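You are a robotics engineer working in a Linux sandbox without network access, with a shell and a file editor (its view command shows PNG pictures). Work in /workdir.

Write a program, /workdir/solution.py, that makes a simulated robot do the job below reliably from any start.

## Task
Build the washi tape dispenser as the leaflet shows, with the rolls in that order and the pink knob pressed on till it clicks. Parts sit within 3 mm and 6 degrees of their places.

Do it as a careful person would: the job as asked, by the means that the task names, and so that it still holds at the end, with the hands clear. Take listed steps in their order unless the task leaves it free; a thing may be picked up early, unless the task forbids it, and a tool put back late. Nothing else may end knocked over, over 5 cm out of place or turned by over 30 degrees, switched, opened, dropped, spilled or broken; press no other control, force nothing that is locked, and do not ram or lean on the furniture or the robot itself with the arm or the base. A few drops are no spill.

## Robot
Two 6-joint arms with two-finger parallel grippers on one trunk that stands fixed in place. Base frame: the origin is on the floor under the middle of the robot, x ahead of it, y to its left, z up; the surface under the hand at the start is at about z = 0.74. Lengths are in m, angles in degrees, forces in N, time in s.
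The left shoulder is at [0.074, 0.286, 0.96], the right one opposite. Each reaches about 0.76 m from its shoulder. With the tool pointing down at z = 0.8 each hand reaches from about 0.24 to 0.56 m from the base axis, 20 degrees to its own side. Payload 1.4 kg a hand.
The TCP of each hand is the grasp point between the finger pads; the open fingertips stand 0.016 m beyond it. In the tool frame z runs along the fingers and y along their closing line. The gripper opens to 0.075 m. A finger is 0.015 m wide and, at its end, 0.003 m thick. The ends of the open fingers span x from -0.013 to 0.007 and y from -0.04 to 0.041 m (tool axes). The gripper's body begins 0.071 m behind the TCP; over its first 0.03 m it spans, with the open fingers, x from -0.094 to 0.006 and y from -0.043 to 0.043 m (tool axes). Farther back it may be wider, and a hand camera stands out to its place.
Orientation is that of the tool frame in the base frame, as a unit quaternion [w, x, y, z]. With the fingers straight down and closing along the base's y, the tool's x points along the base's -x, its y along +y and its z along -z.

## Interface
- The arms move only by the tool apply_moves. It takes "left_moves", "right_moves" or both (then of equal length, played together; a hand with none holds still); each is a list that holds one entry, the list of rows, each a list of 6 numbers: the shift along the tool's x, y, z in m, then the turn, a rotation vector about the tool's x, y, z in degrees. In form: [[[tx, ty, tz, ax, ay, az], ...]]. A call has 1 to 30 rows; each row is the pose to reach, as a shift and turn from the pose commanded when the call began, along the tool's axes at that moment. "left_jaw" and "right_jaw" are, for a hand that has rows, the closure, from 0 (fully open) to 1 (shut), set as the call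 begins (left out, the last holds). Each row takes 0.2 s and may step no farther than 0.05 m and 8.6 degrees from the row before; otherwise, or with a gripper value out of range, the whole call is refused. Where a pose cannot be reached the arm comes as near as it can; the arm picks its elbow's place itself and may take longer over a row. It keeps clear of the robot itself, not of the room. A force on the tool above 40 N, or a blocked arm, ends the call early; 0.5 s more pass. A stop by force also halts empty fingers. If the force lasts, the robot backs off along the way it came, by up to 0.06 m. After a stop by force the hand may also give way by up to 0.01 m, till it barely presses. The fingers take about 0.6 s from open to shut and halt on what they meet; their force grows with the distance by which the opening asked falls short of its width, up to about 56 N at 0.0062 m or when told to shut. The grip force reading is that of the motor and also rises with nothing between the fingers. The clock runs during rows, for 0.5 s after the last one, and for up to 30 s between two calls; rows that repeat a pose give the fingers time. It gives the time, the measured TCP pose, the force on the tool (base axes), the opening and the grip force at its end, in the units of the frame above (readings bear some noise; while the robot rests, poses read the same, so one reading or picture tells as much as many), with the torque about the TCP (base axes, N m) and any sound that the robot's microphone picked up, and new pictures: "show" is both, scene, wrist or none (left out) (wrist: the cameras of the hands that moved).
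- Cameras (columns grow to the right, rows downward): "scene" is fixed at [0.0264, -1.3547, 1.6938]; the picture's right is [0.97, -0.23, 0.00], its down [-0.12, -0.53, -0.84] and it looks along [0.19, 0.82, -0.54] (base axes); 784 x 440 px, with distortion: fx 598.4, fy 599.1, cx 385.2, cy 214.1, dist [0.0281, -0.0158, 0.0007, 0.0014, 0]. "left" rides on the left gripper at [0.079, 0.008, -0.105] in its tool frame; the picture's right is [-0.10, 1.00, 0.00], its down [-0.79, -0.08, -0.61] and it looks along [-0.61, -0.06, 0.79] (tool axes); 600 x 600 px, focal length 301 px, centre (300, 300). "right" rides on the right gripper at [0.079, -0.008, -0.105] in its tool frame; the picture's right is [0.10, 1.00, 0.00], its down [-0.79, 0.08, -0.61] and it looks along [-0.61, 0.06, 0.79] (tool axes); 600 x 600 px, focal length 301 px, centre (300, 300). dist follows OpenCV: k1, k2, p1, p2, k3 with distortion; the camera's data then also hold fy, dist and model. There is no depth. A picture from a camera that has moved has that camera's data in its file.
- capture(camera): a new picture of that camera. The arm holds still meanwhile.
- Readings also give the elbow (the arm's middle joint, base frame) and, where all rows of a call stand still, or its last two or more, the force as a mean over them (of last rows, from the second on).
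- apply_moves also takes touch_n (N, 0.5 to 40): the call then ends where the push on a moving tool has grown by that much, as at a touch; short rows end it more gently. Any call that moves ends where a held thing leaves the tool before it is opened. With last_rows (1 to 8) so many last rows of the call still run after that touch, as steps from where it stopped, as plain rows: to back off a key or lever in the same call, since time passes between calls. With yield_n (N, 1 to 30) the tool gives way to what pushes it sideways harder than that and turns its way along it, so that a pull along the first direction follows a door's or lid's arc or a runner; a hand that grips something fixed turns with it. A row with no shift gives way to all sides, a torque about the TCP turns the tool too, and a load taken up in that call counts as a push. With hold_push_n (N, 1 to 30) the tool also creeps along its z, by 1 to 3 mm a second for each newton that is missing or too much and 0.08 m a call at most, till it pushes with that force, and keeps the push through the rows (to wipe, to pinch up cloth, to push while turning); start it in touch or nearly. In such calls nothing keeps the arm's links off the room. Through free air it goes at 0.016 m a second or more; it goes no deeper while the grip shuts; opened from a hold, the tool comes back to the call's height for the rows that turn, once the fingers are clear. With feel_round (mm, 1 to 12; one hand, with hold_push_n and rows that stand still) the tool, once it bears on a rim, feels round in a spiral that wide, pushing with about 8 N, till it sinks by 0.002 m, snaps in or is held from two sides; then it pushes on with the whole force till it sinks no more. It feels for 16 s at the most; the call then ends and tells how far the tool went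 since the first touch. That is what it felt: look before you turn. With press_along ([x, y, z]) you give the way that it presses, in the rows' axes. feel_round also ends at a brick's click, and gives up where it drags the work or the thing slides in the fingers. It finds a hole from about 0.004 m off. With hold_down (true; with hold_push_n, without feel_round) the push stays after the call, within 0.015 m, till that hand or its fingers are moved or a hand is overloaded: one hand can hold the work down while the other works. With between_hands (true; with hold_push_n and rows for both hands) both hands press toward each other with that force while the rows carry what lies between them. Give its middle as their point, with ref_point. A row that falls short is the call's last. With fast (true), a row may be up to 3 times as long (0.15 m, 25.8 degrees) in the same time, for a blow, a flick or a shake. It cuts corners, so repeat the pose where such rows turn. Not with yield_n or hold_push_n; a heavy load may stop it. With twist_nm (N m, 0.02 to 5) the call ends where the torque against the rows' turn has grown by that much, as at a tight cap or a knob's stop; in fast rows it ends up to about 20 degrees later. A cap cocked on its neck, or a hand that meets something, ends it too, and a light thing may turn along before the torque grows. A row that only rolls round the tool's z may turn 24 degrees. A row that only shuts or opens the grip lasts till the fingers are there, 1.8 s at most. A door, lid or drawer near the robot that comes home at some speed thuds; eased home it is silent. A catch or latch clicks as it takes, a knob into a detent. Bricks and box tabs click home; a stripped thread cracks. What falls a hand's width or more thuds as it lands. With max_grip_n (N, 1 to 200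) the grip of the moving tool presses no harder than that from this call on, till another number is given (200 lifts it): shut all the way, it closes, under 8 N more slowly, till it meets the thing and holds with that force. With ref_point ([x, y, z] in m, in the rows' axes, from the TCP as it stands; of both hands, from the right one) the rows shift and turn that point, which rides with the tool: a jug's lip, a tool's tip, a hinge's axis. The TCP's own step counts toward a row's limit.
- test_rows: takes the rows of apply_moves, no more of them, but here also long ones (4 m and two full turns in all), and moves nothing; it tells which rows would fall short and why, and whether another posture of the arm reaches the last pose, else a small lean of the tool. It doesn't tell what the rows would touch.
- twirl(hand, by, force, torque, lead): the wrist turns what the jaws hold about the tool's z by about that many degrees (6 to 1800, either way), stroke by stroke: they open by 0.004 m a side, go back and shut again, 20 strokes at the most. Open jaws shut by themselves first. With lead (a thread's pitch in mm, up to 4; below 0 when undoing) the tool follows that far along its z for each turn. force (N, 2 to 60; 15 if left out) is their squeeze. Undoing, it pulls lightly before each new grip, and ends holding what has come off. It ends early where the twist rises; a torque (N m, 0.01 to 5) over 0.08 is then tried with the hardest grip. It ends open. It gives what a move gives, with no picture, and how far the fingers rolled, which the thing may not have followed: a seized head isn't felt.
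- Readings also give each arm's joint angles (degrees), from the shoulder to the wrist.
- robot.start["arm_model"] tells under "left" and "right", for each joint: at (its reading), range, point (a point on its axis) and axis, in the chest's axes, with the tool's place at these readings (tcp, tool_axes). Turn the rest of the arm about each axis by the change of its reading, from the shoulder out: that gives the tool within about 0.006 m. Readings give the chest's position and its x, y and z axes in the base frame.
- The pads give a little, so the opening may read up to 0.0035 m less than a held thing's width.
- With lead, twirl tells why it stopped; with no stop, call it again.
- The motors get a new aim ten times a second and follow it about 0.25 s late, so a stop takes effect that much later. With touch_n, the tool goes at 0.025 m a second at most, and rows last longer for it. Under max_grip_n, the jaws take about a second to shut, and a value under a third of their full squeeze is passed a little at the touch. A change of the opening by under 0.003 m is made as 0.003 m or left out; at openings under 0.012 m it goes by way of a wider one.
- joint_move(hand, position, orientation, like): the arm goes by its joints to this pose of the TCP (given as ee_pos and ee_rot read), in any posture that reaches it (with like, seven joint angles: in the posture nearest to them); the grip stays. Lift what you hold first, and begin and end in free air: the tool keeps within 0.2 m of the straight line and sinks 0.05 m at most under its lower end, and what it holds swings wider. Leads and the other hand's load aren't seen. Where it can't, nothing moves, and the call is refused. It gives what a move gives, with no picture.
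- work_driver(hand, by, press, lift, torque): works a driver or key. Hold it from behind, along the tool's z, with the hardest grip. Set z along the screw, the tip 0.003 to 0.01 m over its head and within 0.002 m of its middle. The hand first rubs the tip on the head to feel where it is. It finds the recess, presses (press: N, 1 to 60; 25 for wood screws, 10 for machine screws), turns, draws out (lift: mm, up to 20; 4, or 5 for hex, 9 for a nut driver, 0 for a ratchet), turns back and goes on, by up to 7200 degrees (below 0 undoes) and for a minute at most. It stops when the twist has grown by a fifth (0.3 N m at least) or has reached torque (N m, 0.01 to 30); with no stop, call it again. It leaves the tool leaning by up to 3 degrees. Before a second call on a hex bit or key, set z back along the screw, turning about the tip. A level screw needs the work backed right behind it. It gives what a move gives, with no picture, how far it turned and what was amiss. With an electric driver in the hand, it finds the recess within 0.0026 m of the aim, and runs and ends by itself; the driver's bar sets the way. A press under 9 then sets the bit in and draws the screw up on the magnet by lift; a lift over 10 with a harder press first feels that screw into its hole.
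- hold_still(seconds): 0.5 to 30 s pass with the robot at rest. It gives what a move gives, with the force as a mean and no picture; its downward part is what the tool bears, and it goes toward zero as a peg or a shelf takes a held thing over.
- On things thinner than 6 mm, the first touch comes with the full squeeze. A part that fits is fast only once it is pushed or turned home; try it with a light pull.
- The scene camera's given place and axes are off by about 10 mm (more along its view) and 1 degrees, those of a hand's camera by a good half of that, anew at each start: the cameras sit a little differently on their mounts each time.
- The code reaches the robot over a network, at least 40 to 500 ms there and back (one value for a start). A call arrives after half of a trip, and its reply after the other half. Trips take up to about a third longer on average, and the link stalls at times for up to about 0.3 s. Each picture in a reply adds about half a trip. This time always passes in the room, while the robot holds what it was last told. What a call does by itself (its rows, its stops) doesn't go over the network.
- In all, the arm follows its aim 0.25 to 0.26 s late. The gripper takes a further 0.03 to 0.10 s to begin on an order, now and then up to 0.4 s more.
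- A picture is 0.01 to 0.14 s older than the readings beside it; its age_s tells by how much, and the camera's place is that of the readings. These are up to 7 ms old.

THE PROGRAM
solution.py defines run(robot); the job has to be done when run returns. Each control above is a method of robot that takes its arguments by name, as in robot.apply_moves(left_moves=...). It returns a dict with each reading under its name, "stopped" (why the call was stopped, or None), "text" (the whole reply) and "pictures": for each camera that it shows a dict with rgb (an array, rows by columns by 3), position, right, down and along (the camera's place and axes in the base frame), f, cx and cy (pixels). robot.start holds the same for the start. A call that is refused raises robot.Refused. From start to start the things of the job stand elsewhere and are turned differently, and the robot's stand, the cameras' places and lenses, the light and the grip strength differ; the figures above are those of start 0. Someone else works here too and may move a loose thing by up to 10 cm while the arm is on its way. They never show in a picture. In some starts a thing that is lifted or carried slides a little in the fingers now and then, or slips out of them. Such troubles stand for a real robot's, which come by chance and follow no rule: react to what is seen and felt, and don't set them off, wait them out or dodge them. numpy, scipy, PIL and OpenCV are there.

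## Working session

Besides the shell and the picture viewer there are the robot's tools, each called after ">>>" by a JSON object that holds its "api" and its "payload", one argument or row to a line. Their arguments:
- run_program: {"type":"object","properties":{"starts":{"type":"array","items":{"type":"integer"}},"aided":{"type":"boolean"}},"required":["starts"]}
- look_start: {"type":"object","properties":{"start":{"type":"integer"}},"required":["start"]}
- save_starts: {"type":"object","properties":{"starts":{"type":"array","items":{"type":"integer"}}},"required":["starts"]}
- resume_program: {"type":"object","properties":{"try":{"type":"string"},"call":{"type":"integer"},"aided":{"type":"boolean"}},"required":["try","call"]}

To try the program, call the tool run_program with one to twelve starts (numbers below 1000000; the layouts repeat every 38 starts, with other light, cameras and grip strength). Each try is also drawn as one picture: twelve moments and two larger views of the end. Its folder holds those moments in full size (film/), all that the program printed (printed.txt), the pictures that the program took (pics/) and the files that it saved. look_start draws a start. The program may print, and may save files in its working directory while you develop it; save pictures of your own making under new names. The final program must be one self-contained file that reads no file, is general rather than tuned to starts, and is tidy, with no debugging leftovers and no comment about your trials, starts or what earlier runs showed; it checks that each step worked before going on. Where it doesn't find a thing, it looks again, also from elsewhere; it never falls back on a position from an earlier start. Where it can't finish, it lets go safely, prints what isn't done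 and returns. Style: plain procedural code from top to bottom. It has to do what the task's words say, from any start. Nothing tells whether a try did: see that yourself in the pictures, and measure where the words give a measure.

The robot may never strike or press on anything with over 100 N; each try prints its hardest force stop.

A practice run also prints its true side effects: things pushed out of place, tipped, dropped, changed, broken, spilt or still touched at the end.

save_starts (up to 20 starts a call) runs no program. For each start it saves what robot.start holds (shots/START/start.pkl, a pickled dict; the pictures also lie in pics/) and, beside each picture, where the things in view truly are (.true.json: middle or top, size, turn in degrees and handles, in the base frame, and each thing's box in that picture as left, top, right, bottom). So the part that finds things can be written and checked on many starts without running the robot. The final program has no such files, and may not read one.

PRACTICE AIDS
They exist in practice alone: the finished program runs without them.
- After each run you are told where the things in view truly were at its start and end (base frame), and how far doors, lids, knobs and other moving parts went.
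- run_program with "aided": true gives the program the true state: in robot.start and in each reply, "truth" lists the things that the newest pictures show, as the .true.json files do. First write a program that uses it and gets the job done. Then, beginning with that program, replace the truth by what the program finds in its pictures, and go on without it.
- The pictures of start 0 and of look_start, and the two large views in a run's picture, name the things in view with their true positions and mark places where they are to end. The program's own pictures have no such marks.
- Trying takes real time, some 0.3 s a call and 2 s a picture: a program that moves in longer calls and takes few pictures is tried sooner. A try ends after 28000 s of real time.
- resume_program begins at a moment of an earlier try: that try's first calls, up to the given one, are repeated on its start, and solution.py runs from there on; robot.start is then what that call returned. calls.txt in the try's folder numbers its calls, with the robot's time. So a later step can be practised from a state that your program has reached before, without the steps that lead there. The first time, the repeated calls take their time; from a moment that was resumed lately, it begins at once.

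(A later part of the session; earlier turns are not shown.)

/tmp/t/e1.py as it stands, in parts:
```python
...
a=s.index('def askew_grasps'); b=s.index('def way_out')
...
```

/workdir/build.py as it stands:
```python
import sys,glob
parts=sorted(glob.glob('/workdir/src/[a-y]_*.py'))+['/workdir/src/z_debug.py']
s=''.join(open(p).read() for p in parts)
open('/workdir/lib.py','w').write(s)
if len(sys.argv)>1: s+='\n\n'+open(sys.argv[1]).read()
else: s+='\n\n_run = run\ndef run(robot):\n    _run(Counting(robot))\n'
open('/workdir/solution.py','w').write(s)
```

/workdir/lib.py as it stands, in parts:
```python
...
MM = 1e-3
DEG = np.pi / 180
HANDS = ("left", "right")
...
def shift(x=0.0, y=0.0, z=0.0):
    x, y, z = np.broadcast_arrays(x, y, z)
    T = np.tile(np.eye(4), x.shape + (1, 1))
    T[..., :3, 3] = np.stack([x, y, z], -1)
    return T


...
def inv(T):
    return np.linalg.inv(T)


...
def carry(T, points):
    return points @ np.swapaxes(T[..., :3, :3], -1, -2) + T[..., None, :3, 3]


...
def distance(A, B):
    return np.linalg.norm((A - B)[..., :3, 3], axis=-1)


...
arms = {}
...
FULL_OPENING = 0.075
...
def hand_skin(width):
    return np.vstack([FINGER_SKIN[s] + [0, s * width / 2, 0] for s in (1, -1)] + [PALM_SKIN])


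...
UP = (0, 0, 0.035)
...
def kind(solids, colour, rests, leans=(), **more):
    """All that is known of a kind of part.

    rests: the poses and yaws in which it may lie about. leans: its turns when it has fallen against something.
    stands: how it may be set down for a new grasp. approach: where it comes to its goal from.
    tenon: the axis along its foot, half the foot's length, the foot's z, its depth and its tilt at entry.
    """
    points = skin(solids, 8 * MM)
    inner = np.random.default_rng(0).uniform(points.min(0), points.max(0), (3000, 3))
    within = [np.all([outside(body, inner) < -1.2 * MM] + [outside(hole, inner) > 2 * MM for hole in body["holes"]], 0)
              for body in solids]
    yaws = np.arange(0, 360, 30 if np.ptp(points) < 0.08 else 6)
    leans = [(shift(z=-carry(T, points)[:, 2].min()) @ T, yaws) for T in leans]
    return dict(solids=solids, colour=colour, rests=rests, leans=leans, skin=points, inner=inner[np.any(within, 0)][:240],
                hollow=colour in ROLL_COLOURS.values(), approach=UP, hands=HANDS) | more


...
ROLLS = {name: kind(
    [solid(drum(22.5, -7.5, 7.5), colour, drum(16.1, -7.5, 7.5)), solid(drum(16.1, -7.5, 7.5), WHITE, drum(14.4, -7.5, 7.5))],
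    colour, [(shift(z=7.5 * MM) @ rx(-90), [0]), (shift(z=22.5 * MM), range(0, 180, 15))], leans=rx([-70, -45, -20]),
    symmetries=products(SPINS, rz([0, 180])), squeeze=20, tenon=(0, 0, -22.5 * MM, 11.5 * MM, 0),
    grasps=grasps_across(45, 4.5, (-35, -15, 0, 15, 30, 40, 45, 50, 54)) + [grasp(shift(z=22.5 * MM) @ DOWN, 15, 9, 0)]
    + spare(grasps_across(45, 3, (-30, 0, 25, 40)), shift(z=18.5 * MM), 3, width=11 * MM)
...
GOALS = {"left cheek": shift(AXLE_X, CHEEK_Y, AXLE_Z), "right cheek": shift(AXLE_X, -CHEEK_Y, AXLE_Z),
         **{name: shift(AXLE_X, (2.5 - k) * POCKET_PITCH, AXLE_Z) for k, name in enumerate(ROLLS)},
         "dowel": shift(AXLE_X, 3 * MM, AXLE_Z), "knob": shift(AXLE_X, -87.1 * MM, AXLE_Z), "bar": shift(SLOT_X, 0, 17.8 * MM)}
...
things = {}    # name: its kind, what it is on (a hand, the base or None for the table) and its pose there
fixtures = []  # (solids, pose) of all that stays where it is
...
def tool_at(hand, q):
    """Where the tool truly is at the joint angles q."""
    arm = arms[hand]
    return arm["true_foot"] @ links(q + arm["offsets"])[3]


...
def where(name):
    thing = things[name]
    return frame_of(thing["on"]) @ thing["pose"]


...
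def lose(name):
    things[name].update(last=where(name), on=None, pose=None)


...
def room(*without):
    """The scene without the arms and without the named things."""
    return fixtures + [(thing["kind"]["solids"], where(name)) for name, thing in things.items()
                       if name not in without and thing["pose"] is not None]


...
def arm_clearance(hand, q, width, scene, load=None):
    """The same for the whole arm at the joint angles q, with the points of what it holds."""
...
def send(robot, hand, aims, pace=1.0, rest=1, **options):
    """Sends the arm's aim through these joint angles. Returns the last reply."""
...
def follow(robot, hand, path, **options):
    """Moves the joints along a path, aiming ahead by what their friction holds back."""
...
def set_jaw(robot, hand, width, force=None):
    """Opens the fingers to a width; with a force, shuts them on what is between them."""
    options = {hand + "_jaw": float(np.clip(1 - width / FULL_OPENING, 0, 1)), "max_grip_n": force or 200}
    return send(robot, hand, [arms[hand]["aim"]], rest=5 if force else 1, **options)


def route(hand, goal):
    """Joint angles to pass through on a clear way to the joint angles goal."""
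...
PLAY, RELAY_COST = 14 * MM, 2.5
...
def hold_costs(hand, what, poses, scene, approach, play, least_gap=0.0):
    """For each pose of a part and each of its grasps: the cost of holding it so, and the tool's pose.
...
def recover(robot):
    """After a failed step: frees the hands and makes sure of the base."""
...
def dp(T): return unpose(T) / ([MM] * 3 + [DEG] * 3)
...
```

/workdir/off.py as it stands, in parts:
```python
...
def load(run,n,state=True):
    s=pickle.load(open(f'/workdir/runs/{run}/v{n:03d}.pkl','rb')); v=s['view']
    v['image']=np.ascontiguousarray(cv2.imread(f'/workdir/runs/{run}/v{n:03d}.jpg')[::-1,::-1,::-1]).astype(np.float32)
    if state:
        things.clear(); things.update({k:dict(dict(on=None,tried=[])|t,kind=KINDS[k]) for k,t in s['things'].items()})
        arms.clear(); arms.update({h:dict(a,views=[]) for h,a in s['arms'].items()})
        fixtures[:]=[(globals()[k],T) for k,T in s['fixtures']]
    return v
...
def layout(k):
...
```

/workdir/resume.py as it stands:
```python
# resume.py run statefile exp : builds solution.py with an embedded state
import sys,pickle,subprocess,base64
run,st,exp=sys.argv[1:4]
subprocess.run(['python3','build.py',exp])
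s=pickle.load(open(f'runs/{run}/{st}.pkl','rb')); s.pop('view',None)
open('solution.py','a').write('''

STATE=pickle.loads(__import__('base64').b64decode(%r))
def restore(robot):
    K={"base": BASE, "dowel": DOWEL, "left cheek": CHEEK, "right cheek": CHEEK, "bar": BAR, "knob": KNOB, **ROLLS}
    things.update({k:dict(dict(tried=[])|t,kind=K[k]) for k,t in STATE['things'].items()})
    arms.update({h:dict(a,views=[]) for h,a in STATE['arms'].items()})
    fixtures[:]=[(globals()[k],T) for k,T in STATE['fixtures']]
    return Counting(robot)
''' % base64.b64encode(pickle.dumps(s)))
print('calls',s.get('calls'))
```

View /workdir/runs/049_start221/film.png

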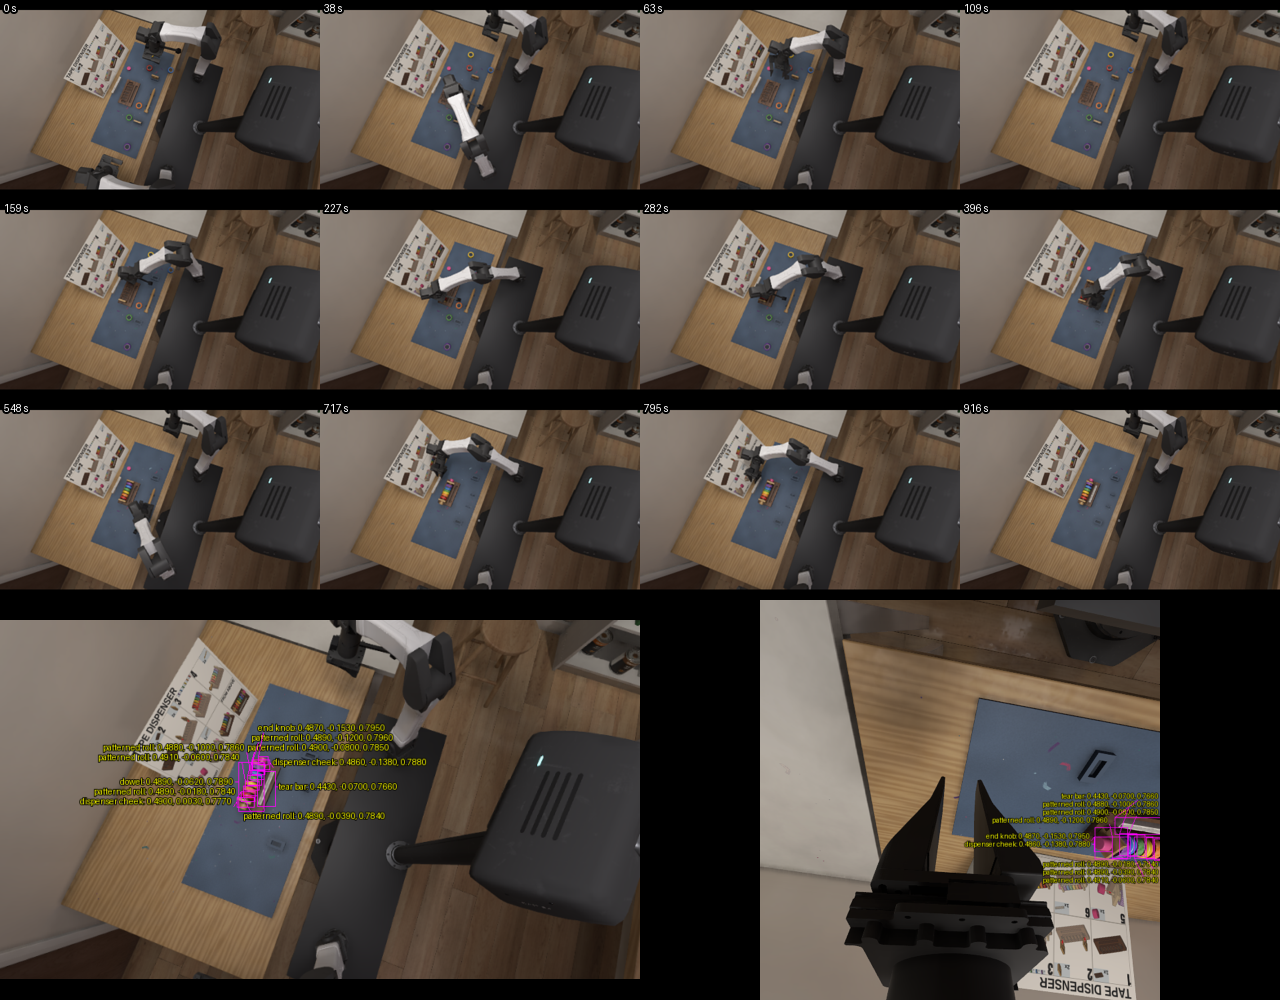

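```bash
cd /workdir; python3 build.py; grep "VIEW 8[6-9]" runs/049_start221/log.txt; awk '$1>=317 && $1<=326' runs/049_start221/moves.txt | cut -d' ' -f1,2,15-17,21-25; ls runs/049_start221/film | tr '\n' ' '; python3 show.py 049_start221 4 0.6 89r 90r 91r 92r 93r 94r 95r 96r
```

```text
[299 603s 649r] VIEW 86 right
[304 615s 662r] VIEW 87 right
[309 623s 673r] VIEW 88 left
[314 630s 684r] VIEW 89 right
317 right -0.2 -1.2 0.7 513.07 -166.77 791.25 27.9 59.5
318 left -2.2 10.7 1.7 503.99 32.19 792.38 27.3 60.0
318 right 2.9 -10.2 0.2 512.91 -165.99 791.68 27.9 59.9
319 left -1.5 13.0 3.6 503.17 31.42 792.46 27.3 59.6
319 right -1.2 -12.3 1.4 512.15 -165.39 791.54 27.9 59.9
320 left 0.0 17.3 3.1 502.78 30.15 792.83 27.3 59.9
320 right -1.8 -16.4 1.8 511.49 -163.85 792.49 27.9 59.3
321 left -2.0 0.9 1.5 504.64 33.41 791.96 27.3 60.1
321 right 0.5 -0.7 0.6 513.46 -164.7 792.22 27.9 60.0
322 right 1.0 -0.4 0.5 512.85 -164.66 791.94 42.0 0.1
323 right -0.3 0.0 -0.2 513.42 -164.5 826.41 42.0 0.0
325 left 0.0 0.5 -0.5 505.15 34.13 791.98 35.5 0.0
326 left -0.2 0.1 0.4 504.9 33.98 827.61 35.5 0.1
00_0s.png 01_38s.png 02_63s.png 03_109s.png 04_159s.png 05_227s.png 06_282s.png 07_396s.png 08_548s.png 09_717s.png 10_795s.png 11_916s.png 
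```

View /workdir/v/m.jpg

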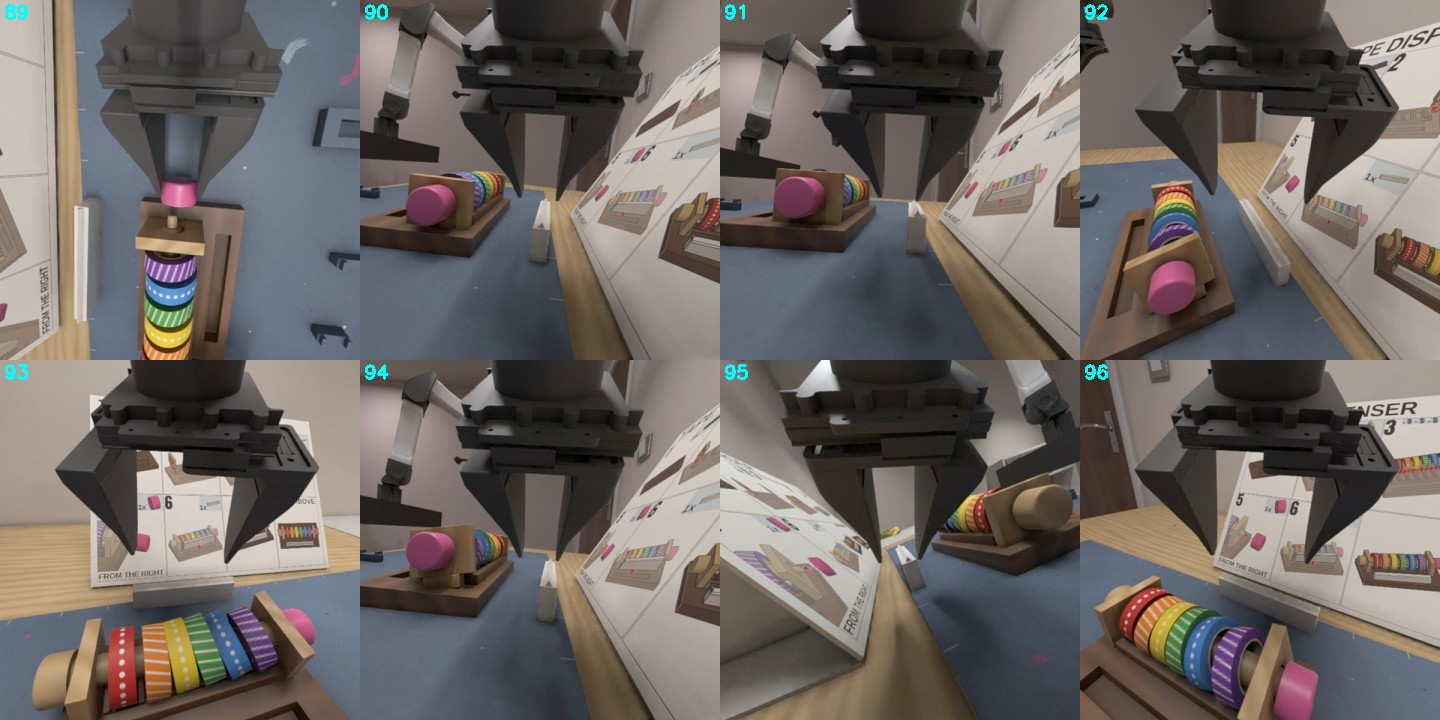

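```bash
cd /workdir; awk '$1>=338 && $1<=356' runs/049_start221/moves.txt | cut -d' ' -f1-17,21-25; sed -n '339,356p' runs/049_start221/calls.txt | cut -c1-100; grep "\[34[0-9] \|\[338" runs/049_start221/log.txt | cut -c1-150
```

```text
338 right 4.28 68.35 43.52 61.5 49.61 74.33 -0.07 0.91 -1.97 1.31 0.37 0.35 -2.4 -0.1 -0.1 600.57 -155.31 812.05 27.9 0.0
341 right 4.27 67.04 38.62 68.17 49.49 74.4 -0.0 -0.44 -0.7 0.47 0.05 0.06 -3.8 0.8 -0.6 599.0 -155.58 844.4 27.9 0.0
342 right 4.31 67.22 38.08 68.46 49.56 74.49 -0.04 -0.62 -0.16 0.19 -0.02 -0.03 0.3 0.3 0.6 599.68 -155.35 845.44 27.9 0.2
343 right 3.51 79.31 26.62 71.35 55.68 74.13 -0.25 -1.21 0.98 -1.3 0.47 0.07 3.8 -0.2 -0.8 600.99 -148.01 798.55 27.9 0.0
344 right 3.49 78.89 26.45 70.36 55.65 74.23 -0.22 -0.79 1.15 -0.31 0.5 -0.03 3.4 0.2 0.6 606.51 -147.92 803.67 27.9 0.2
345 right 3.45 78.3 28.21 69.47 55.79 74.07 -0.19 -0.2 -0.61 0.58 0.36 0.14 2.8 0.3 -1.0 604.72 -148.07 801.34 27.9 0.1
346 right 3.45 78.33 28.15 69.51 55.79 74.07 -0.19 -0.23 -0.55 0.54 0.36 0.14 2.7 -0.7 -0.1 604.72 -148.07 801.34 27.9 0.1
349 right 3.54 80.31 25.25 70.85 55.77 74.26 -0.07 -1.14 1.18 -0.11 -0.05 0.13 4.2 1.2 0.3 605.18 -148.14 796.19 74.5 0.0
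350 right 19.43 39.5 75.76 28.8 -4.23 -4.28 1.95 3.05 0.89 6.94 4.05 -0.84 1.3 -4.6 4.7 592.41 -120.68 907.78 74.1 0.0
351 right 19.71 40.83 77.46 33.31 -4.11 -4.32 1.67 1.72 -0.81 2.44 3.93 -0.81 -2.4 -4.3 1.0 566.31 -127.11 876.12 74.3 0.1
353 right 12.99 53.2 56.84 53.85 21.94 38.74 -0.24 0.22 0.2 -0.25 0.4 0.32 -2.0 -0.3 0.1 577.01 -139.55 858.77 74.5 0.1
354 right 12.98 52.94 57.34 53.41 21.96 38.7 -0.24 0.49 -0.3 0.19 0.38 0.35 -2.4 0.1 0.1 577.01 -139.56 858.96 74.5 0.0
355 right 12.98 52.96 57.3 53.43 21.96 38.7 -0.23 0.47 -0.26 0.18 0.38 0.36 -1.6 0.0 -0.2 577.1 -139.56 858.96 74.5 0.0
356 right 28.96 54.88 53.61 56.43 -21.26 -48.48 0.23 0.25 0.0 0.07 -0.41 -0.54 -1.8 0.1 0.2 548.9 -61.45 858.18 74.5 0.0
339 682.2 s joint_move
340 683.0 s joint_move
341 684.2 s apply_moves
342 687.5 s apply_moves
343 688.7 s apply_moves
344 689.8 s apply_moves
345 690.6 s apply_moves
346 691.5 s apply_moves
347 692.4 s joint_move
348 693.2 s joint_move
349 694.7 s apply_moves
350 697.9 s apply_moves
351 698.9 s apply_moves
352 699.8 s joint_move
353 701.8 s apply_moves
354 702.6 s apply_moves
355 703.5 s apply_moves
356 706.8 s apply_moves
[338 681s 770r] VIEW 90 right
[338 681s 770r] measure bar 0.89 1.0 1.0 [0.94 2.02 0.09] [5.86 6.87 0.3 ]
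[338 681s 770r] FAILED out of reach
[341 684s 774r] plan bar right 39 3.86 3.87 None
[345 691s 779r] still moving [-0.04 -0.59  1.76 -0.89  0.14 -0.16]
[346 692s 780r] VIEW 91 right
[346 692s 780r] measure bar 0.3 1.0 0.05 [ 0.79 -0.21  0.29] [-0.31  0.48  0.25]
[346 692s 780r] FAILED the bar is not where it was
```

```bash
cd /workdir; grep "FAILED\|STATE\|dowel at\|peg\|seated\|calibrated\|grip dowel\|at grasp" runs/049_start224/log.txt | awk '/calibrated/{c=$0;next} {if(c){print c;c=""} print}' | awk '/STATE/{n++} n>=9 || /seated|calib/' | cut -c1-125 | head -75
```

```text
[40 77s 77r] calibrated 0.6 [578.31 -36.35 746.  ]
[67 134s 148r] seated left cheek 0.53 [-0.16 -0.05 -0.4  -0.76  0.08 -0.19]
[84 165s 179r] seated right cheek 0.69 [ 0.16  0.2  -0.2   1.19 -0.15 -0.69]
[114 231s 250r] seated red 0.87 [ 0.5   0.19 -0.41 -0.31  0.    0.58]
[160 328s 345r] seated orange 0.88 [ 0.14 -0.47 -0.27  1.81  0.08 -1.21]
[193 397s 418r] seated yellow 0.93 [ 0.6   0.01 -0.53 -1.87 -0.07 -0.93]
[245 511s 523r] seated green 0.74 [ 0.61 -0.66 -0.12 -3.26 -0.19 -1.  ]
[312 644s 663r] seated blue 0.89 [ 0.16 -0.41 -1.07  0.55  0.01 -0.89]
[342 714s 750r] seated purple 0.67 [ 0.07  0.18 -1.06 -0.95  0.    0.68]
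[342 714s 750r] STATE 342
[349 728s 761r] at grasp [-0.9   0.71 -0.16 -0.17 -0.1   0.06]
[353 738s 774r] grip dowel 0.82 [-0.24 -0.2  -1.13  0.59  0.34  0.65]
[356 742s 780r] grip dowel 0.79 [ 0.18 -0.09 -0.44 -0.06  0.04 -0.06]
[360 747s 786r] grip dowel 0.77 [ 0.21 -0.07 -0.38 -0.02 -0.   -0.03]
[360 747s 786r] dowel at 0.16 [ -2.23 161.07  -0.31   0.12   0.04   0.31] [ 1.  -0.2 -0.6]
[362 749s 790r] dowel at 0.14 [ -0.32 142.57   0.03  -0.06   0.11   0.33] [-0.1  0.  -0.6]
[364 752s 796r] dowel at 0.11 [ -0.98 110.58   0.39   0.29  -0.01   0.58] [-0.3  0.3  0.1]
[366 755s 801r] dowel at 0.08 [-0.05 82.45 -0.7  -0.35 -0.13  0.27] [-0.9  0.3 -0.2]
[368 758s 806r] dowel at 0.05 [-0.66 49.44  0.08 -0.26  0.    0.1 ] [-1.7  0.5  0.2]
[370 760s 811r] dowel at 0.03 [-0.16 26.4  -0.56  0.11 -0.08 -0.33] [-1.2 -0.5  1.6]
[372 763s 816r] dowel at 0.01 [ 0.78 13.86 -1.09  0.12  0.18  0.46] [-0.7  0.9  0.6]
[372 763s 816r] FAILED no room for the hand
[379 778s 837r] grip dowel 0.8 [-0.02  0.15  0.41  0.   -0.05  0.  ]
[388 789s 848r] at grasp [ 0.04 -0.49 -0.65  0.09 -0.07 -0.07]
[392 798s 860r] grip dowel 0.86 [ 0.25 -0.3   0.19 -0.06 -0.21 -0.1 ]
[394 801s 864r] grip dowel 0.81 [-0.03 -0.    0.02  0.03  0.09  0.05]
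[397 805s 868r] grip dowel 0.84 [-0.16 -0.03  0.32  0.01 -0.02  0.02]
[397 805s 868r] dowel at 0.16 [ -1.99 160.8   -1.19   0.21   0.66  -0.2 ] [-0.1  0.2  0.3]
[399 808s 873r] dowel at 0.14 [ -0.97 143.35   1.39   0.45  -0.53   0.22] [0.7 0.6 1.3]
[401 810s 878r] dowel at 0.11 [ -0.58 110.8    0.86  -0.25   0.16   0.17] [-1.1  0.6  0.9]
[403 813s 883r] dowel at 0.08 [ 0.39 80.37 -0.2   0.05 -0.39  0.43] [-0.1  0.1  0.9]
[406 817s 890r] dowel at 0.05 [ 0.52 48.7  -0.92  0.41 -0.12  0.41] [-0.8  0.6  0.9]
[408 819s 895r] dowel at 0.03 [ 0.43 26.64 -0.85 -0.06  0.16 -0.01] [-1.2  0.5  0.4]
[410 822s 899r] dowel at 0.01 [-0.34 13.23 -0.03  0.2   0.15 -0.02] [-0.5  0.2 -0.9]
[410 822s 899r] FAILED no room for the hand
[417 837s 918r] grip dowel 0.85 [-0.08  0.22  0.22  0.23  0.86  0.36]
[424 847s 927r] at grasp [ 1.42 -0.71 -0.    0.11  0.24  0.05]
[428 856s 939r] grip dowel 0.81 [ 0.55 -0.4  -0.18  0.01 -0.04  0.01]
[430 863s 947r] grip dowel 0.76 [-0.2  -0.02  0.44  0.05 -0.07  0.06]
[433 866s 950r] grip dowel 0.78 [-0.18 -0.03  0.36 -0.02 -0.04 -0.02]
[433 866s 950r] dowel at 0.16 [ -2.14 161.03  -1.42   0.17   0.6    0.31] [ 0.4  0.5 -0.4]
[435 869s 955r] dowel at 0.14 [ -0.99 142.41  -0.79  -0.06   0.47   0.01] [ 0.3  0.7 -0.7]
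[437 871s 960r] dowel at 0.11 [ -0.63 111.4   -1.19  -0.1   -0.42   0.03] [ 1.   0.3 -0.4]
[439 874s 964r] dowel at 0.08 [-0.9  80.01 -0.97  0.14 -0.09  0.08] [-1.3  0.4 -0.2]
[441 877s 968r] dowel at 0.05 [-0.61 49.84 -0.84 -0.08 -0.17  0.15] [ 0.1 -0.1  0.9]
[443 880s 973r] dowel at 0.03 [ 0.49 26.42 -1.39  0.43 -0.19  0.19] [-1.4  0.5  0.4]
[445 882s 977r] dowel at 0.01 [-0.77 14.82 -1.09  0.47  0.24  0.15] [-1.1  0.3  0.1]
[445 882s 977r] FAILED no room for the hand
[452 897s 997r] grip dowel 0.81 [ 0.29  0.18 -0.36  0.23 -0.03  0.25]
[459 906s 1005r] at grasp [ 0.15  0.29 -0.21  0.28  0.2  -0.3 ]
[463 915s 1017r] grip dowel 0.83 [ 0.21 -0.27  0.19  0.05 -0.29  0.08]
[465 918s 1021r] grip dowel 0.73 [-0.15 -0.01  0.28  0.04  0.1   0.07]
[469 923s 1027r] grip dowel 0.8 [-0.11  0.06  0.06  0.02  0.09  0.03]
[469 923s 1027r] dowel at 0.16 [ -5.45 161.92   1.21   0.32   0.33   0.23] [ 0.2 -0.3 -0.5]
[471 925s 1032r] dowel at 0.14 [ -0.76 158.07  -6.03   2.44  -0.23   1.05] [-2.1  3.7  0.7]
[474 930s 1038r] dowel at 0.14 [  1.26 143.    -0.68  -0.03   1.01  -0.17] [0.7 0.2 0.1]
[476 933s 1042r] dowel at 0.11 [ -1.04 114.65  -0.44   0.63  -0.16   0.82] [-0.2 -0.9  0. ]
[479 937s 1047r] dowel at 0.11 [ -0.69 112.45  -0.4    0.27  -0.19   0.49] [-0.9  0.8  0.6]
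[481 939s 1051r] dowel at 0.08 [-0.59 83.03  0.05  0.33  0.02  0.53] [-0.5  0.2  1. ]
[483 942s 1055r] dowel at 0.05 [-0.41 47.07 -1.24  0.07 -0.1   0.4 ] [-1.3  0.2  0.4]
[485 945s 1060r] dowel at 0.03 [-0.46 27.54 -1.15  0.41 -0.3  -0.  ] [-0.4  0.8  0.7]
[487 947s 1063r] dowel at 0.01 [-0.51 14.79 -0.75  0.41 -0.05 -0.12] [-0.3  1.   0.8]
[487 947s 1063r] FAILED no room for the hand
[494 962s 1077r] grip dowel 0.81 [0.1  0.02 0.05 0.22 0.7  0.35]
[503 974s 1084r] at grasp [-0.74 -1.22 -0.01 -0.01 -0.18 -0.04]
[507 983s 1091r] grip dowel 0.82 [ 0.27 -0.44  0.8  -0.19 -0.03 -0.21]
[510 987s 1095r] grip dowel 0.81 [ 0.08 -0.01 -0.2   0.02 -0.05  0.03]
[513 990s 1098r] grip dowel 0.75 [ 0.11 -0.01 -0.22 -0.06  0.18 -0.06]
[513 990s 1098r] dowel at 0.16 [ -1.31 159.82  -1.35   0.69   0.21   0.47] [ 1.1  0.  -1.8]
[515 993s 1101r] dowel at 0.14 [  1.26 153.61  -3.53   1.23   0.12   0.9 ] [-1.1  2.3  1.9]
[518 997s 1106r] dowel at 0.14 [  0.42 144.27  -1.09   0.92   0.13   0.31] [0.1 1.2 0.1]
[520 1000s 1109r] dowel at 0.11 [ -0.48 113.51  -1.61   0.49  -0.37   0.99] [-0.7  0.1  0.3]
[523 1003s 1112r] dowel at 0.11 [  0.43 110.63  -2.17  -0.46   0.24  -0.28] [-0.1  1.   0.4]
[525 1006s 1116r] dowel at 0.08 [-0.54 79.04 -1.15  0.42  0.25  0.49] [0.7 0.4 0.4]
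[528 1010s 1120r] dowel at 0.05 [-0.81 50.14 -0.96  0.12  0.01  0.23] [ 0.1  0.9 -0.2]
```

```bash
cd /workdir; grep "FAILED\|GAVE\|TEXT\|set down" runs/049_start224/log.txt | tail -n +12 | cut -c1-125 | uniq -f3 -c | head -40
```

```text
      1 [291 601s 612r] set down [-0.18  0.51 -0.15 -0.   -0.06  0.34]
      1 [324 678s 700r] set down [ 0.03  0.17 -0.13  0.11  0.28 -0.2 ]
      1 [372 763s 816r] FAILED no room for the hand
      1 [380 780s 839r] set down [ 2.62 -0.01  2.28 -0.01 -0.64 -0.03]
      1 [410 822s 899r] FAILED no room for the hand
      1 [418 838s 920r] set down [-0.93 -0.27  0.85 -0.16  0.19  0.01]
      1 [445 882s 977r] FAILED no room for the hand
      1 [453 898s 999r] set down [ 0.37  0.    2.04  0.15 -0.55  0.01]
      1 [487 947s 1063r] FAILED no room for the hand
      1 [495 964s 1079r] set down [-1.79  0.68  0.47  0.1   0.4  -0.2 ]
      1 [532 1015s 1126r] FAILED no room for the hand
      1 [540 1032s 1142r] set down [ 0.63 -1.23  1.47 -0.   -0.17 -0.19]
      1 [573 1080s 1203r] FAILED no room for the hand
      1 [581 1097s 1222r] set down [-1.95  0.37  0.41 -0.12  0.36 -0.27]
      1 [614 1143s 1283r] FAILED no room for the hand
      1 [622 1160s 1301r] set down [ 1.68 -0.34  2.36  0.24 -0.57  0.03]
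      1 [657 1210s 1366r] FAILED no room for the hand
      1 [665 1227s 1384r] set down [-2.77 -0.23  0.32 -0.11  0.52 -0.11]
      1 [701 1277s 1438r] FAILED no room for the hand
      1 [709 1294s 1454r] set down [-0.06  0.33  1.71  0.01 -0.32 -0.  ]
      1 [765 1377s 1570r] FAILED the base is not where it was
      1 [783 1418s 1610r] set down [-5.96 -0.4   0.76 -0.01  0.99  0.04]
      1 [788 1424s 1614r] FAILED the dowel is not where it was
      1 [809 1493s 1756r] set down [ 5.64  0.85  4.51  0.11 -1.66 -0.28]
      1 [897 1612s 1976r] FAILED the dowel does not go through
      1 [905 1629s 1998r] set down [ 8.39  0.65 21.77 -0.07 -2.29  0.18]
      1 [905 1629s 1998r] FAILED something lies where the dowel was to be set down
      1 [912 1638s 2007r] set down [ 7.42 -3.07 20.45 -0.98 -2.05 -0.25]
      1 [912 1638s 2007r] FAILED something lies where the dowel was to be set down
      1 [919 1649s 2017r] set down [ 9.88 -5.58 19.7  -1.79 -2.22 -0.07]
      1 [919 1649s 2017r] FAILED something lies where the dowel was to be set down
      1 [926 1658s 2026r] set down [ 9.32 -3.64 18.48 -1.13 -1.83 -0.09]
      1 [926 1658s 2026r] FAILED something lies where the dowel was to be set down
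      7 [929 1660s 2029r] FAILED there is no room to set the dowel down
      1 [942 1664s 2037r] GAVE UP there is no room to set the dowel down
      2 [944 1664s 2038r] FAILED there is no room to set the dowel down
```

```bash
cd /workdir; cat > t2.py <<'E'
exec(open('/workdir/off.py').read())
v=load('049_start221',91)
h='right'; a=arms[h]; a['q']=np.array([3.54,80.31,25.25,70.85,55.77,74.26])*DEG; a['width']=0.075
print('offsets',a['offsets']/DEG, dp(inv(a['foot'])@a['true_foot']))
lose('bar')
goal=np.array([21.3,42.3,76.8,35.5,-0.3,-4.9])*DEG
r=route(h,goal); print(r/DEG)
stops=np.vstack([a['q'],r]); 
for s0,s1 in zip(stops,stops[1:]):
    for q in np.linspace(s0,s1,7)[:-1]:
        T=tool_at(h,q); print(T[:3,3]/MM,(T@a['mount'])[:3,3]/MM,[round(float(arm_clearance(h,q,0.075,sc))/MM) for sc in ([(things[k]['kind']['solids'],where(k)) for k in ('knob','right cheek')],fixtures[3:4],fixtures[1:3])])
print(where('knob')[:3,3]/MM)
E
python3 t2.py
```

```text
offsets [ 0.57  0.45 -0.6  -5.23 -0.61  3.3 ] [-0.85  0.76  4.08 -0.3  -0.09  0.01]
[[12.4  61.51 43.46 60.55 27.74 34.7 ]
 [21.3  42.3  76.8  35.5  -0.3  -4.9 ]]
[ 605.24 -148.43  796.19] [ 606.72 -288.19  791.92] [17, 10, 24]
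[ 602.5 -144.4  803.2] [ 596.04 -283.95  809.26] [11, 17, 27]
[ 599.6  -140.56  811.21] [ 584.45 -278.62  827.45] [14, 26, 27]
[ 596.51 -136.8   820.14] [ 571.95 -271.99  846.1 ] [17, 27, 27]
[ 593.21 -133.02  829.9 ] [ 558.6  -263.92  864.82] [20, 27, 27]
[ 589.68 -129.18  840.36] [ 544.48 -254.37  883.22] [27, 27, 27]
[ 585.92 -125.23  851.42] [ 529.75 -243.33  900.93] [27, 27, 27]
[ 581.38 -121.31  852.45] [ 514.04 -231.    907.11] [27, 27, 27]
[ 576.2  -117.45  853.9 ] [ 497.7  -217.51  912.04] [27, 27, 27]
[ 570.4  -113.73  855.69] [ 481.01 -203.05  915.54] [27, 27, 27]
[ 564.02 -110.21  857.78] [ 464.26 -187.86  917.54] [27, 27, 27]
[ 557.12 -107.02  860.16] [ 447.78 -172.19  918.03] [27, 27, 27]
[ 512.98 -156.24  783.41]
```

```bash
cd /workdir; cat > exp/hook.py <<'E'
def run(robot):
    robot=restore(robot); things['base']['seen']=True
    lose('bar')
    recover(robot)
    set_jaw(robot,'right',FULL_OPENING)
    def shot(k):
        for c in ('scene','right'):
            p=robot.capture(camera=c)['pictures'][c]['rgb']; cv2.imwrite(f's{k}{c}.png',p[...,::-1])
    shot(0)
    h='right'
    goal=np.array([21.3,42.3,76.8,35.5,-0.3,-4.9])*DEG
    follow(robot,h,np.repeat(route(h,goal),2,axis=0),rest=0)
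    shot(1)
    send(robot,h,[arms[h]['aim']])
    shot(2)
E
python3 resume.py 049_start221 v091 exp/hook.py
```

```text
calls 346
```

>>> {"api": "resume_program", "payload": {
  "try": "049_start221",
  "call": 346
}}

```text
start 221: the program ran to its end; ended at 700 s after 11 calls; force stops 0; side effects: none; picture: runs/050_start221/film.png
truly, at the start (base frame, m): dispenser cheek middle [0.34, 0.1, 0.773], turned -90.0 degrees; dispenser cheek middle [0.34, -0.24, 0.773], turned -90.0 degrees; patterned roll middle [0.407, -0.299, 0.753], turned -154.0 degrees; patterned roll middle [0.376, -0.008, 0.753], turned 58.0 degrees; patterned roll middle [0.435, -0.402, 0.753], turned 69.0 degrees; patterned roll middle [0.409, 0.093, 0.753], turned 176.0 degrees; patterned roll middle [0.255, -0.338, 0.752], turned -103.0 degrees; patterned roll middle [0.347, 0.276, 0.753], turned -73.0 degrees; dowel middle [0.313, -0.069, 0.767], turned 0.0 degrees; tear bar middle [0.582, -0.091, 0.762], turned 87.0 degrees; end knob middle [0.549, -0.242, 0.755], turned 3.0 degrees; taping board middle [0.43, -0.07, 0.751], turned -90.0 degrees; dispenser base middle [0.476, -0.07, 0.76], turned -90.0 degrees; tape dispenser leaflet middle [0.72, -0.184, 0.873], turned -93.0 degrees
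truly, at the end (base frame, m): dispenser cheek middle [0.491, 0.003, 0.777], turned -90.0 degrees; dispenser cheek middle [0.493, -0.141, 0.781], turned -90.0 degrees; patterned roll middle [0.491, -0.018, 0.784], turned 0.0 degrees; patterned roll middle [0.49, -0.038, 0.784], turned -1.0 degrees; patterned roll middle [0.49, -0.06, 0.784], turned -2.0 degrees; patterned roll middle [0.49, -0.081, 0.784], turned 0.0 degrees; patterned roll middle [0.491, -0.102, 0.784], turned 180.0 degrees; patterned roll middle [0.491, -0.123, 0.784], turned -179.0 degrees; dowel middle [0.492, -0.064, 0.785], turned -177.0 degrees; tear bar middle [0.582, -0.091, 0.762], turned 87.0 degrees; end knob middle [0.494, -0.155, 0.787], turned -174.0 degrees; dispenser base middle [0.476, -0.07, 0.76], turned -90.0 degrees; taping board middle [0.43, -0.07, 0.751], turned -90.0 degrees; tape dispenser leaflet middle [0.72, -0.184, 0.873], turned -93.0 degrees
```

```bash
cd /workdir; cut -d' ' -f1-17,21-25 runs/050_start221/moves.txt; python3 - <<'E'
import cv2,numpy as np
d='/workdir/runs/050_start221/'
a=[cv2.resize(cv2.imread(d+f's{k}scene.png')[40:340,130:480],(467,400)) for k in range(3)]
b=[cv2.resize(cv2.imread(d+f's{k}right.png')[::-1,::-1],(467,400)) for k in range(3)]
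cv2.imwrite('/workdir/v/m.jpg',np.vstack([np.hstack(a),np.hstack(b)]))
E
```

```text
3 right 3.53 78.59 27.49 70.04 55.7 74.41 -0.05 0.51 -0.88 0.49 0.05 -0.18 -2.7 0.2 0.4 604.83 -148.31 801.63 74.5 0.1
6 right 21.47 42.16 80.42 33.4 -0.17 -4.86 0.12 -0.26 -3.37 1.82 -0.35 -0.26 -3.6 -2.0 0.0 539.75 -107.52 846.62 74.5 0.1
9 right 21.37 42.17 79.9 34.54 -0.82 -4.76 0.1 -0.02 0.52 -1.14 0.65 -0.1 -2.3 0.0 -1.7 538.8 -110.01 847.84 74.5 0.0
```

View /workdir/v/m.jpg

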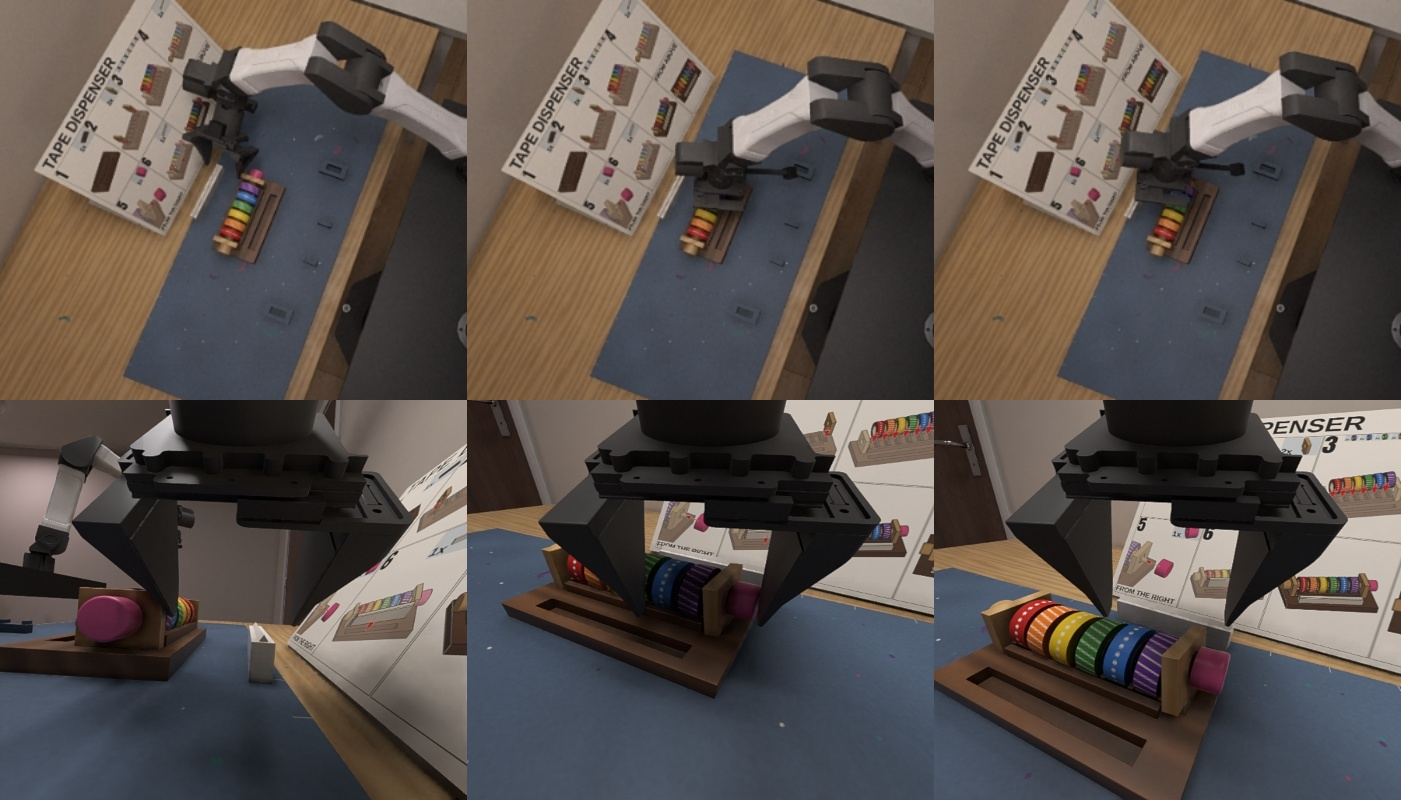

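```bash
cd /workdir; cat > t3.py <<'E'
import glob,numpy as np
np.set_printoptions(precision=1,suppress=True,linewidth=200)
rows=[]
for d in sorted(glob.glob('runs/04[09]_*')+glob.glob('runs/037_*')):
    last={}
    for l in open(d+'/moves.txt'):
        p=l.split(); h=p[1]; x=np.array(p[2:],float)
        if h in last and abs(x[:6]-last[h][:6]).max()>15: rows.append((d[5:],int(p[0]),h,last[h][:6],x[:6],x[6:12]))
        last[h]=x
e=np.array([abs(r[5]).max() for r in rows]); q2=np.array([min(r[3][2],r[4][2]) for r in rows])
print(len(e),np.percentile(e,[50,75,90,97,99,100]))
for a,b in ((0,30),(30,40),(40,50),(50,70),(70,100),(100,180)):
    m=(q2>=a)&(q2<b); print(a,b,m.sum(),np.percentile(e[m],[50,90,99,100]))
for i in np.argsort(-e)[:12]: print(*rows[i])
E
python3 t3.py
```

```text
3134 [  0.5   0.7   0.9   1.3   1.9 115.6]
0 30 22 [1.  2.5 6.8 6.9]
30 40 146 [0.7 1.5 3.4 7.3]
40 50 268 [0.6 1.3 2.  3. ]
50 70 697 [0.6 0.9 1.6 3. ]
70 100 1430 [ 0.5  0.8  1.3 73.9]
100 180 571 [  0.5   0.8   1.5 115.6]
037_start149 153 right [-14.7 -12.9 140.9  53.4  19.4  95.6] [  0.3 -12.2 140.5  54.1   3.2  14. ] [  21.3    2.1   -1.7    1.1  -23.6 -115.6]
040_start173 126 left [ -3.3  37.6 106.9  15.4 -48.1 -66.7] [  1.9  35.8 107.9  23.2 -46.1 -47.5] [27.1  1.   7.4 28.8 10.6 98.3]
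049_start224 122 left [ 10.   46.4  92.6  10.9 -40.8 -44.1] [ 14.3  44.4  92.5  29.1 -39.9 -12.4] [10.4  2.3  2.9 31.1  2.6 73.9]
049_start224 272 right [ -0.5  14.7 123.2  19.7   0.5   4.5] [ 10.5   6.8 104.8  39.7  -6.   -6. ] [ 11.3  12.7  15.9 -34.4  -6.4 -10.6]
037_start117 177 left [ -8.7  44.3  99.9 -15.   -5.6  -5.2] [  6.2  30.2 104.5  28.1 -20.9  28. ] [ 15.1   4.8  12.3  17.6 -16.3  34.2]
037_start146 37 right [ 45.7  -9.2 153.2 -22.9 -11.8   6.5] [21.1 65.6 31.2 73.1 31.6 43. ] [-0.2  2.5 -2.   7.3  0.6  0.1]
049_start221 350 right [ 3.5 80.3 25.2 70.8 55.8 74.3] [19.4 39.5 75.8 28.8 -4.2 -4.3] [ 1.9  3.   0.9  6.9  4.  -0.8]
049_start221 417 right [ 5.8 78.6 25.9 67.9 55.1 70.6] [19.5 39.1 76.8 29.5 -3.7 -4.3] [ 1.5  3.6 -0.5  6.3  3.7 -0.6]
049_start224 32 right [ 49.1  22.4 113.6   0.9 -43.  -56.8] [17.1 65.9 34.4 57.3 25.8  7.8] [-0.2  2.  -3.4  2.5  0.3  0.4]
040_start170 83 right [ 37.3  53.1  59.4  49.3 -12.4 -38.9] [ 31.3  74.7  39.7  62.9 -33.5  89.6] [ 0.1  1.7 -3.3  1.9 -0.1 -0. ]
037_start137 21 left [-44.8  59.9  40.1  70.3  49.6  83. ] [-20.   47.8  42.   85.3   0.   22.1] [ 0.  -0.7 -0.3  3.  -0.2 -0.1]
037_start137 117 left [ 32.8   8.7  97.6  73.9  -0.2 -32.7] [-27.6  57.8  53.7  50.9 -25.9 -57.6] [-0.4  1.6 -3.   1.2 -0.   0.1]
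```

```bash
cd /workdir; cat > t4.py <<'E'
exec(open('/workdir/off.py').read())
pts={'dowel':[], 'knob':[]}
for k in range(38):
    layout(k)
    for n in ('dowel','knob'):
        what=things[n]['kind']; goal=where('base')@GOALS[n]; hand=what['hands'][0]
        holds=[h for h in what['grasps'] if h['final']]
        c,T=hold_costs(hand,dict(what,grasps=holds),goal[None],fixtures[:3],what['approach'],3*MM)
        for g in np.flatnonzero(np.isfinite(c[0])):
            for s in (0,1):
                p=carry(inv(where('base'))@shift(*(s*np.array(what['approach'])))@T[0,g],hand_skin(0.045)); pts[n].append(p)
    for n in ['bar','knob',*ROLLS]:
        if things[n]['pose'] is None: continue
        if distance(where(n), where("base")) > 0.25 or where(n)[0, 3] < where("base")[0, 3]-0.03: continue
        earlier = list(GOALS)[:list(GOALS).index(n)]
        scenes = room(n), room(n, *earlier) + [(things[key]["kind"]["solids"], where("base") @ GOALS[key]) for key in earlier]
        what = things[n]["kind"]
        now, later = [min((hold_costs(hand, what, where(n)[None], scene, UP, PLAY)[0][0] + [hold["cost"] for hold in what["grasps"]]).min() for hand in HANDS) for scene in scenes]
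        if later>now+0.1 or now>1: print(k,n,(inv(where('base'))@where(n))[:2,3].round(3)/MM,round(now,2),round(later,2))
for n,p in pts.items():
    p=np.vstack(p)/MM
    for z in (20,30,40,55):
        q=p[p[:,2]<z]
        if len(q): print(n,z,q.min(0),q.max(0))
E
python3 t4.py
```

```text
1 knob [105. -76.] 0.79 1.09
4 blue [98. 12.] 4.04 5.89
9 red [102.  19.] 1.01 1.31
16 green [ 99. -92.] 0.89 1.1
20 knob [ 97. -74.] 0.53 0.64
23 green [94. 25.] inf inf
23 purple [110. 223.] 1.46 1.46
24 red [ 111. -168.] 1.52 1.52
25 red [  99. -101.] 0.91 1.12
29 bar [111. 102.] inf inf
30 bar [102. -67.] 1.27 1.27
31 bar [106. -22.] 1.27 1.1
32 bar [ 15. 127.] 0.31 0.61
32 purple [93. 39.] 0.75 0.88
33 red [ 96. -70.] 0.95 4.01
35 bar [ 49. 117.] 0.64 0.94
37 bar [112. -57.] 1.41 1.29
dowel 20 [-40.46  82.97  12.78] [  9.03 312.93  19.82]
dowel 30 [-66.82  77.6   12.78] [ 38.46 340.29  30.  ]
dowel 40 [-78.42  64.28  12.78] [ 44.67 424.2   39.96]
dowel 55 [-105.61   39.63   12.78] [ 56.32 432.9   54.99]
knob 20 [ -31.9  -252.46    2.49] [ 60.1  -86.89  19.99]
knob 30 [ -41.95 -266.33    2.49] [ 64.63 -82.24  29.99]
knob 40 [ -53.36 -266.33    2.49] [ 67.23 -82.23  39.97]
knob 55 [ -66.74 -266.33    2.49] [ 76.79 -82.23  54.99]
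```

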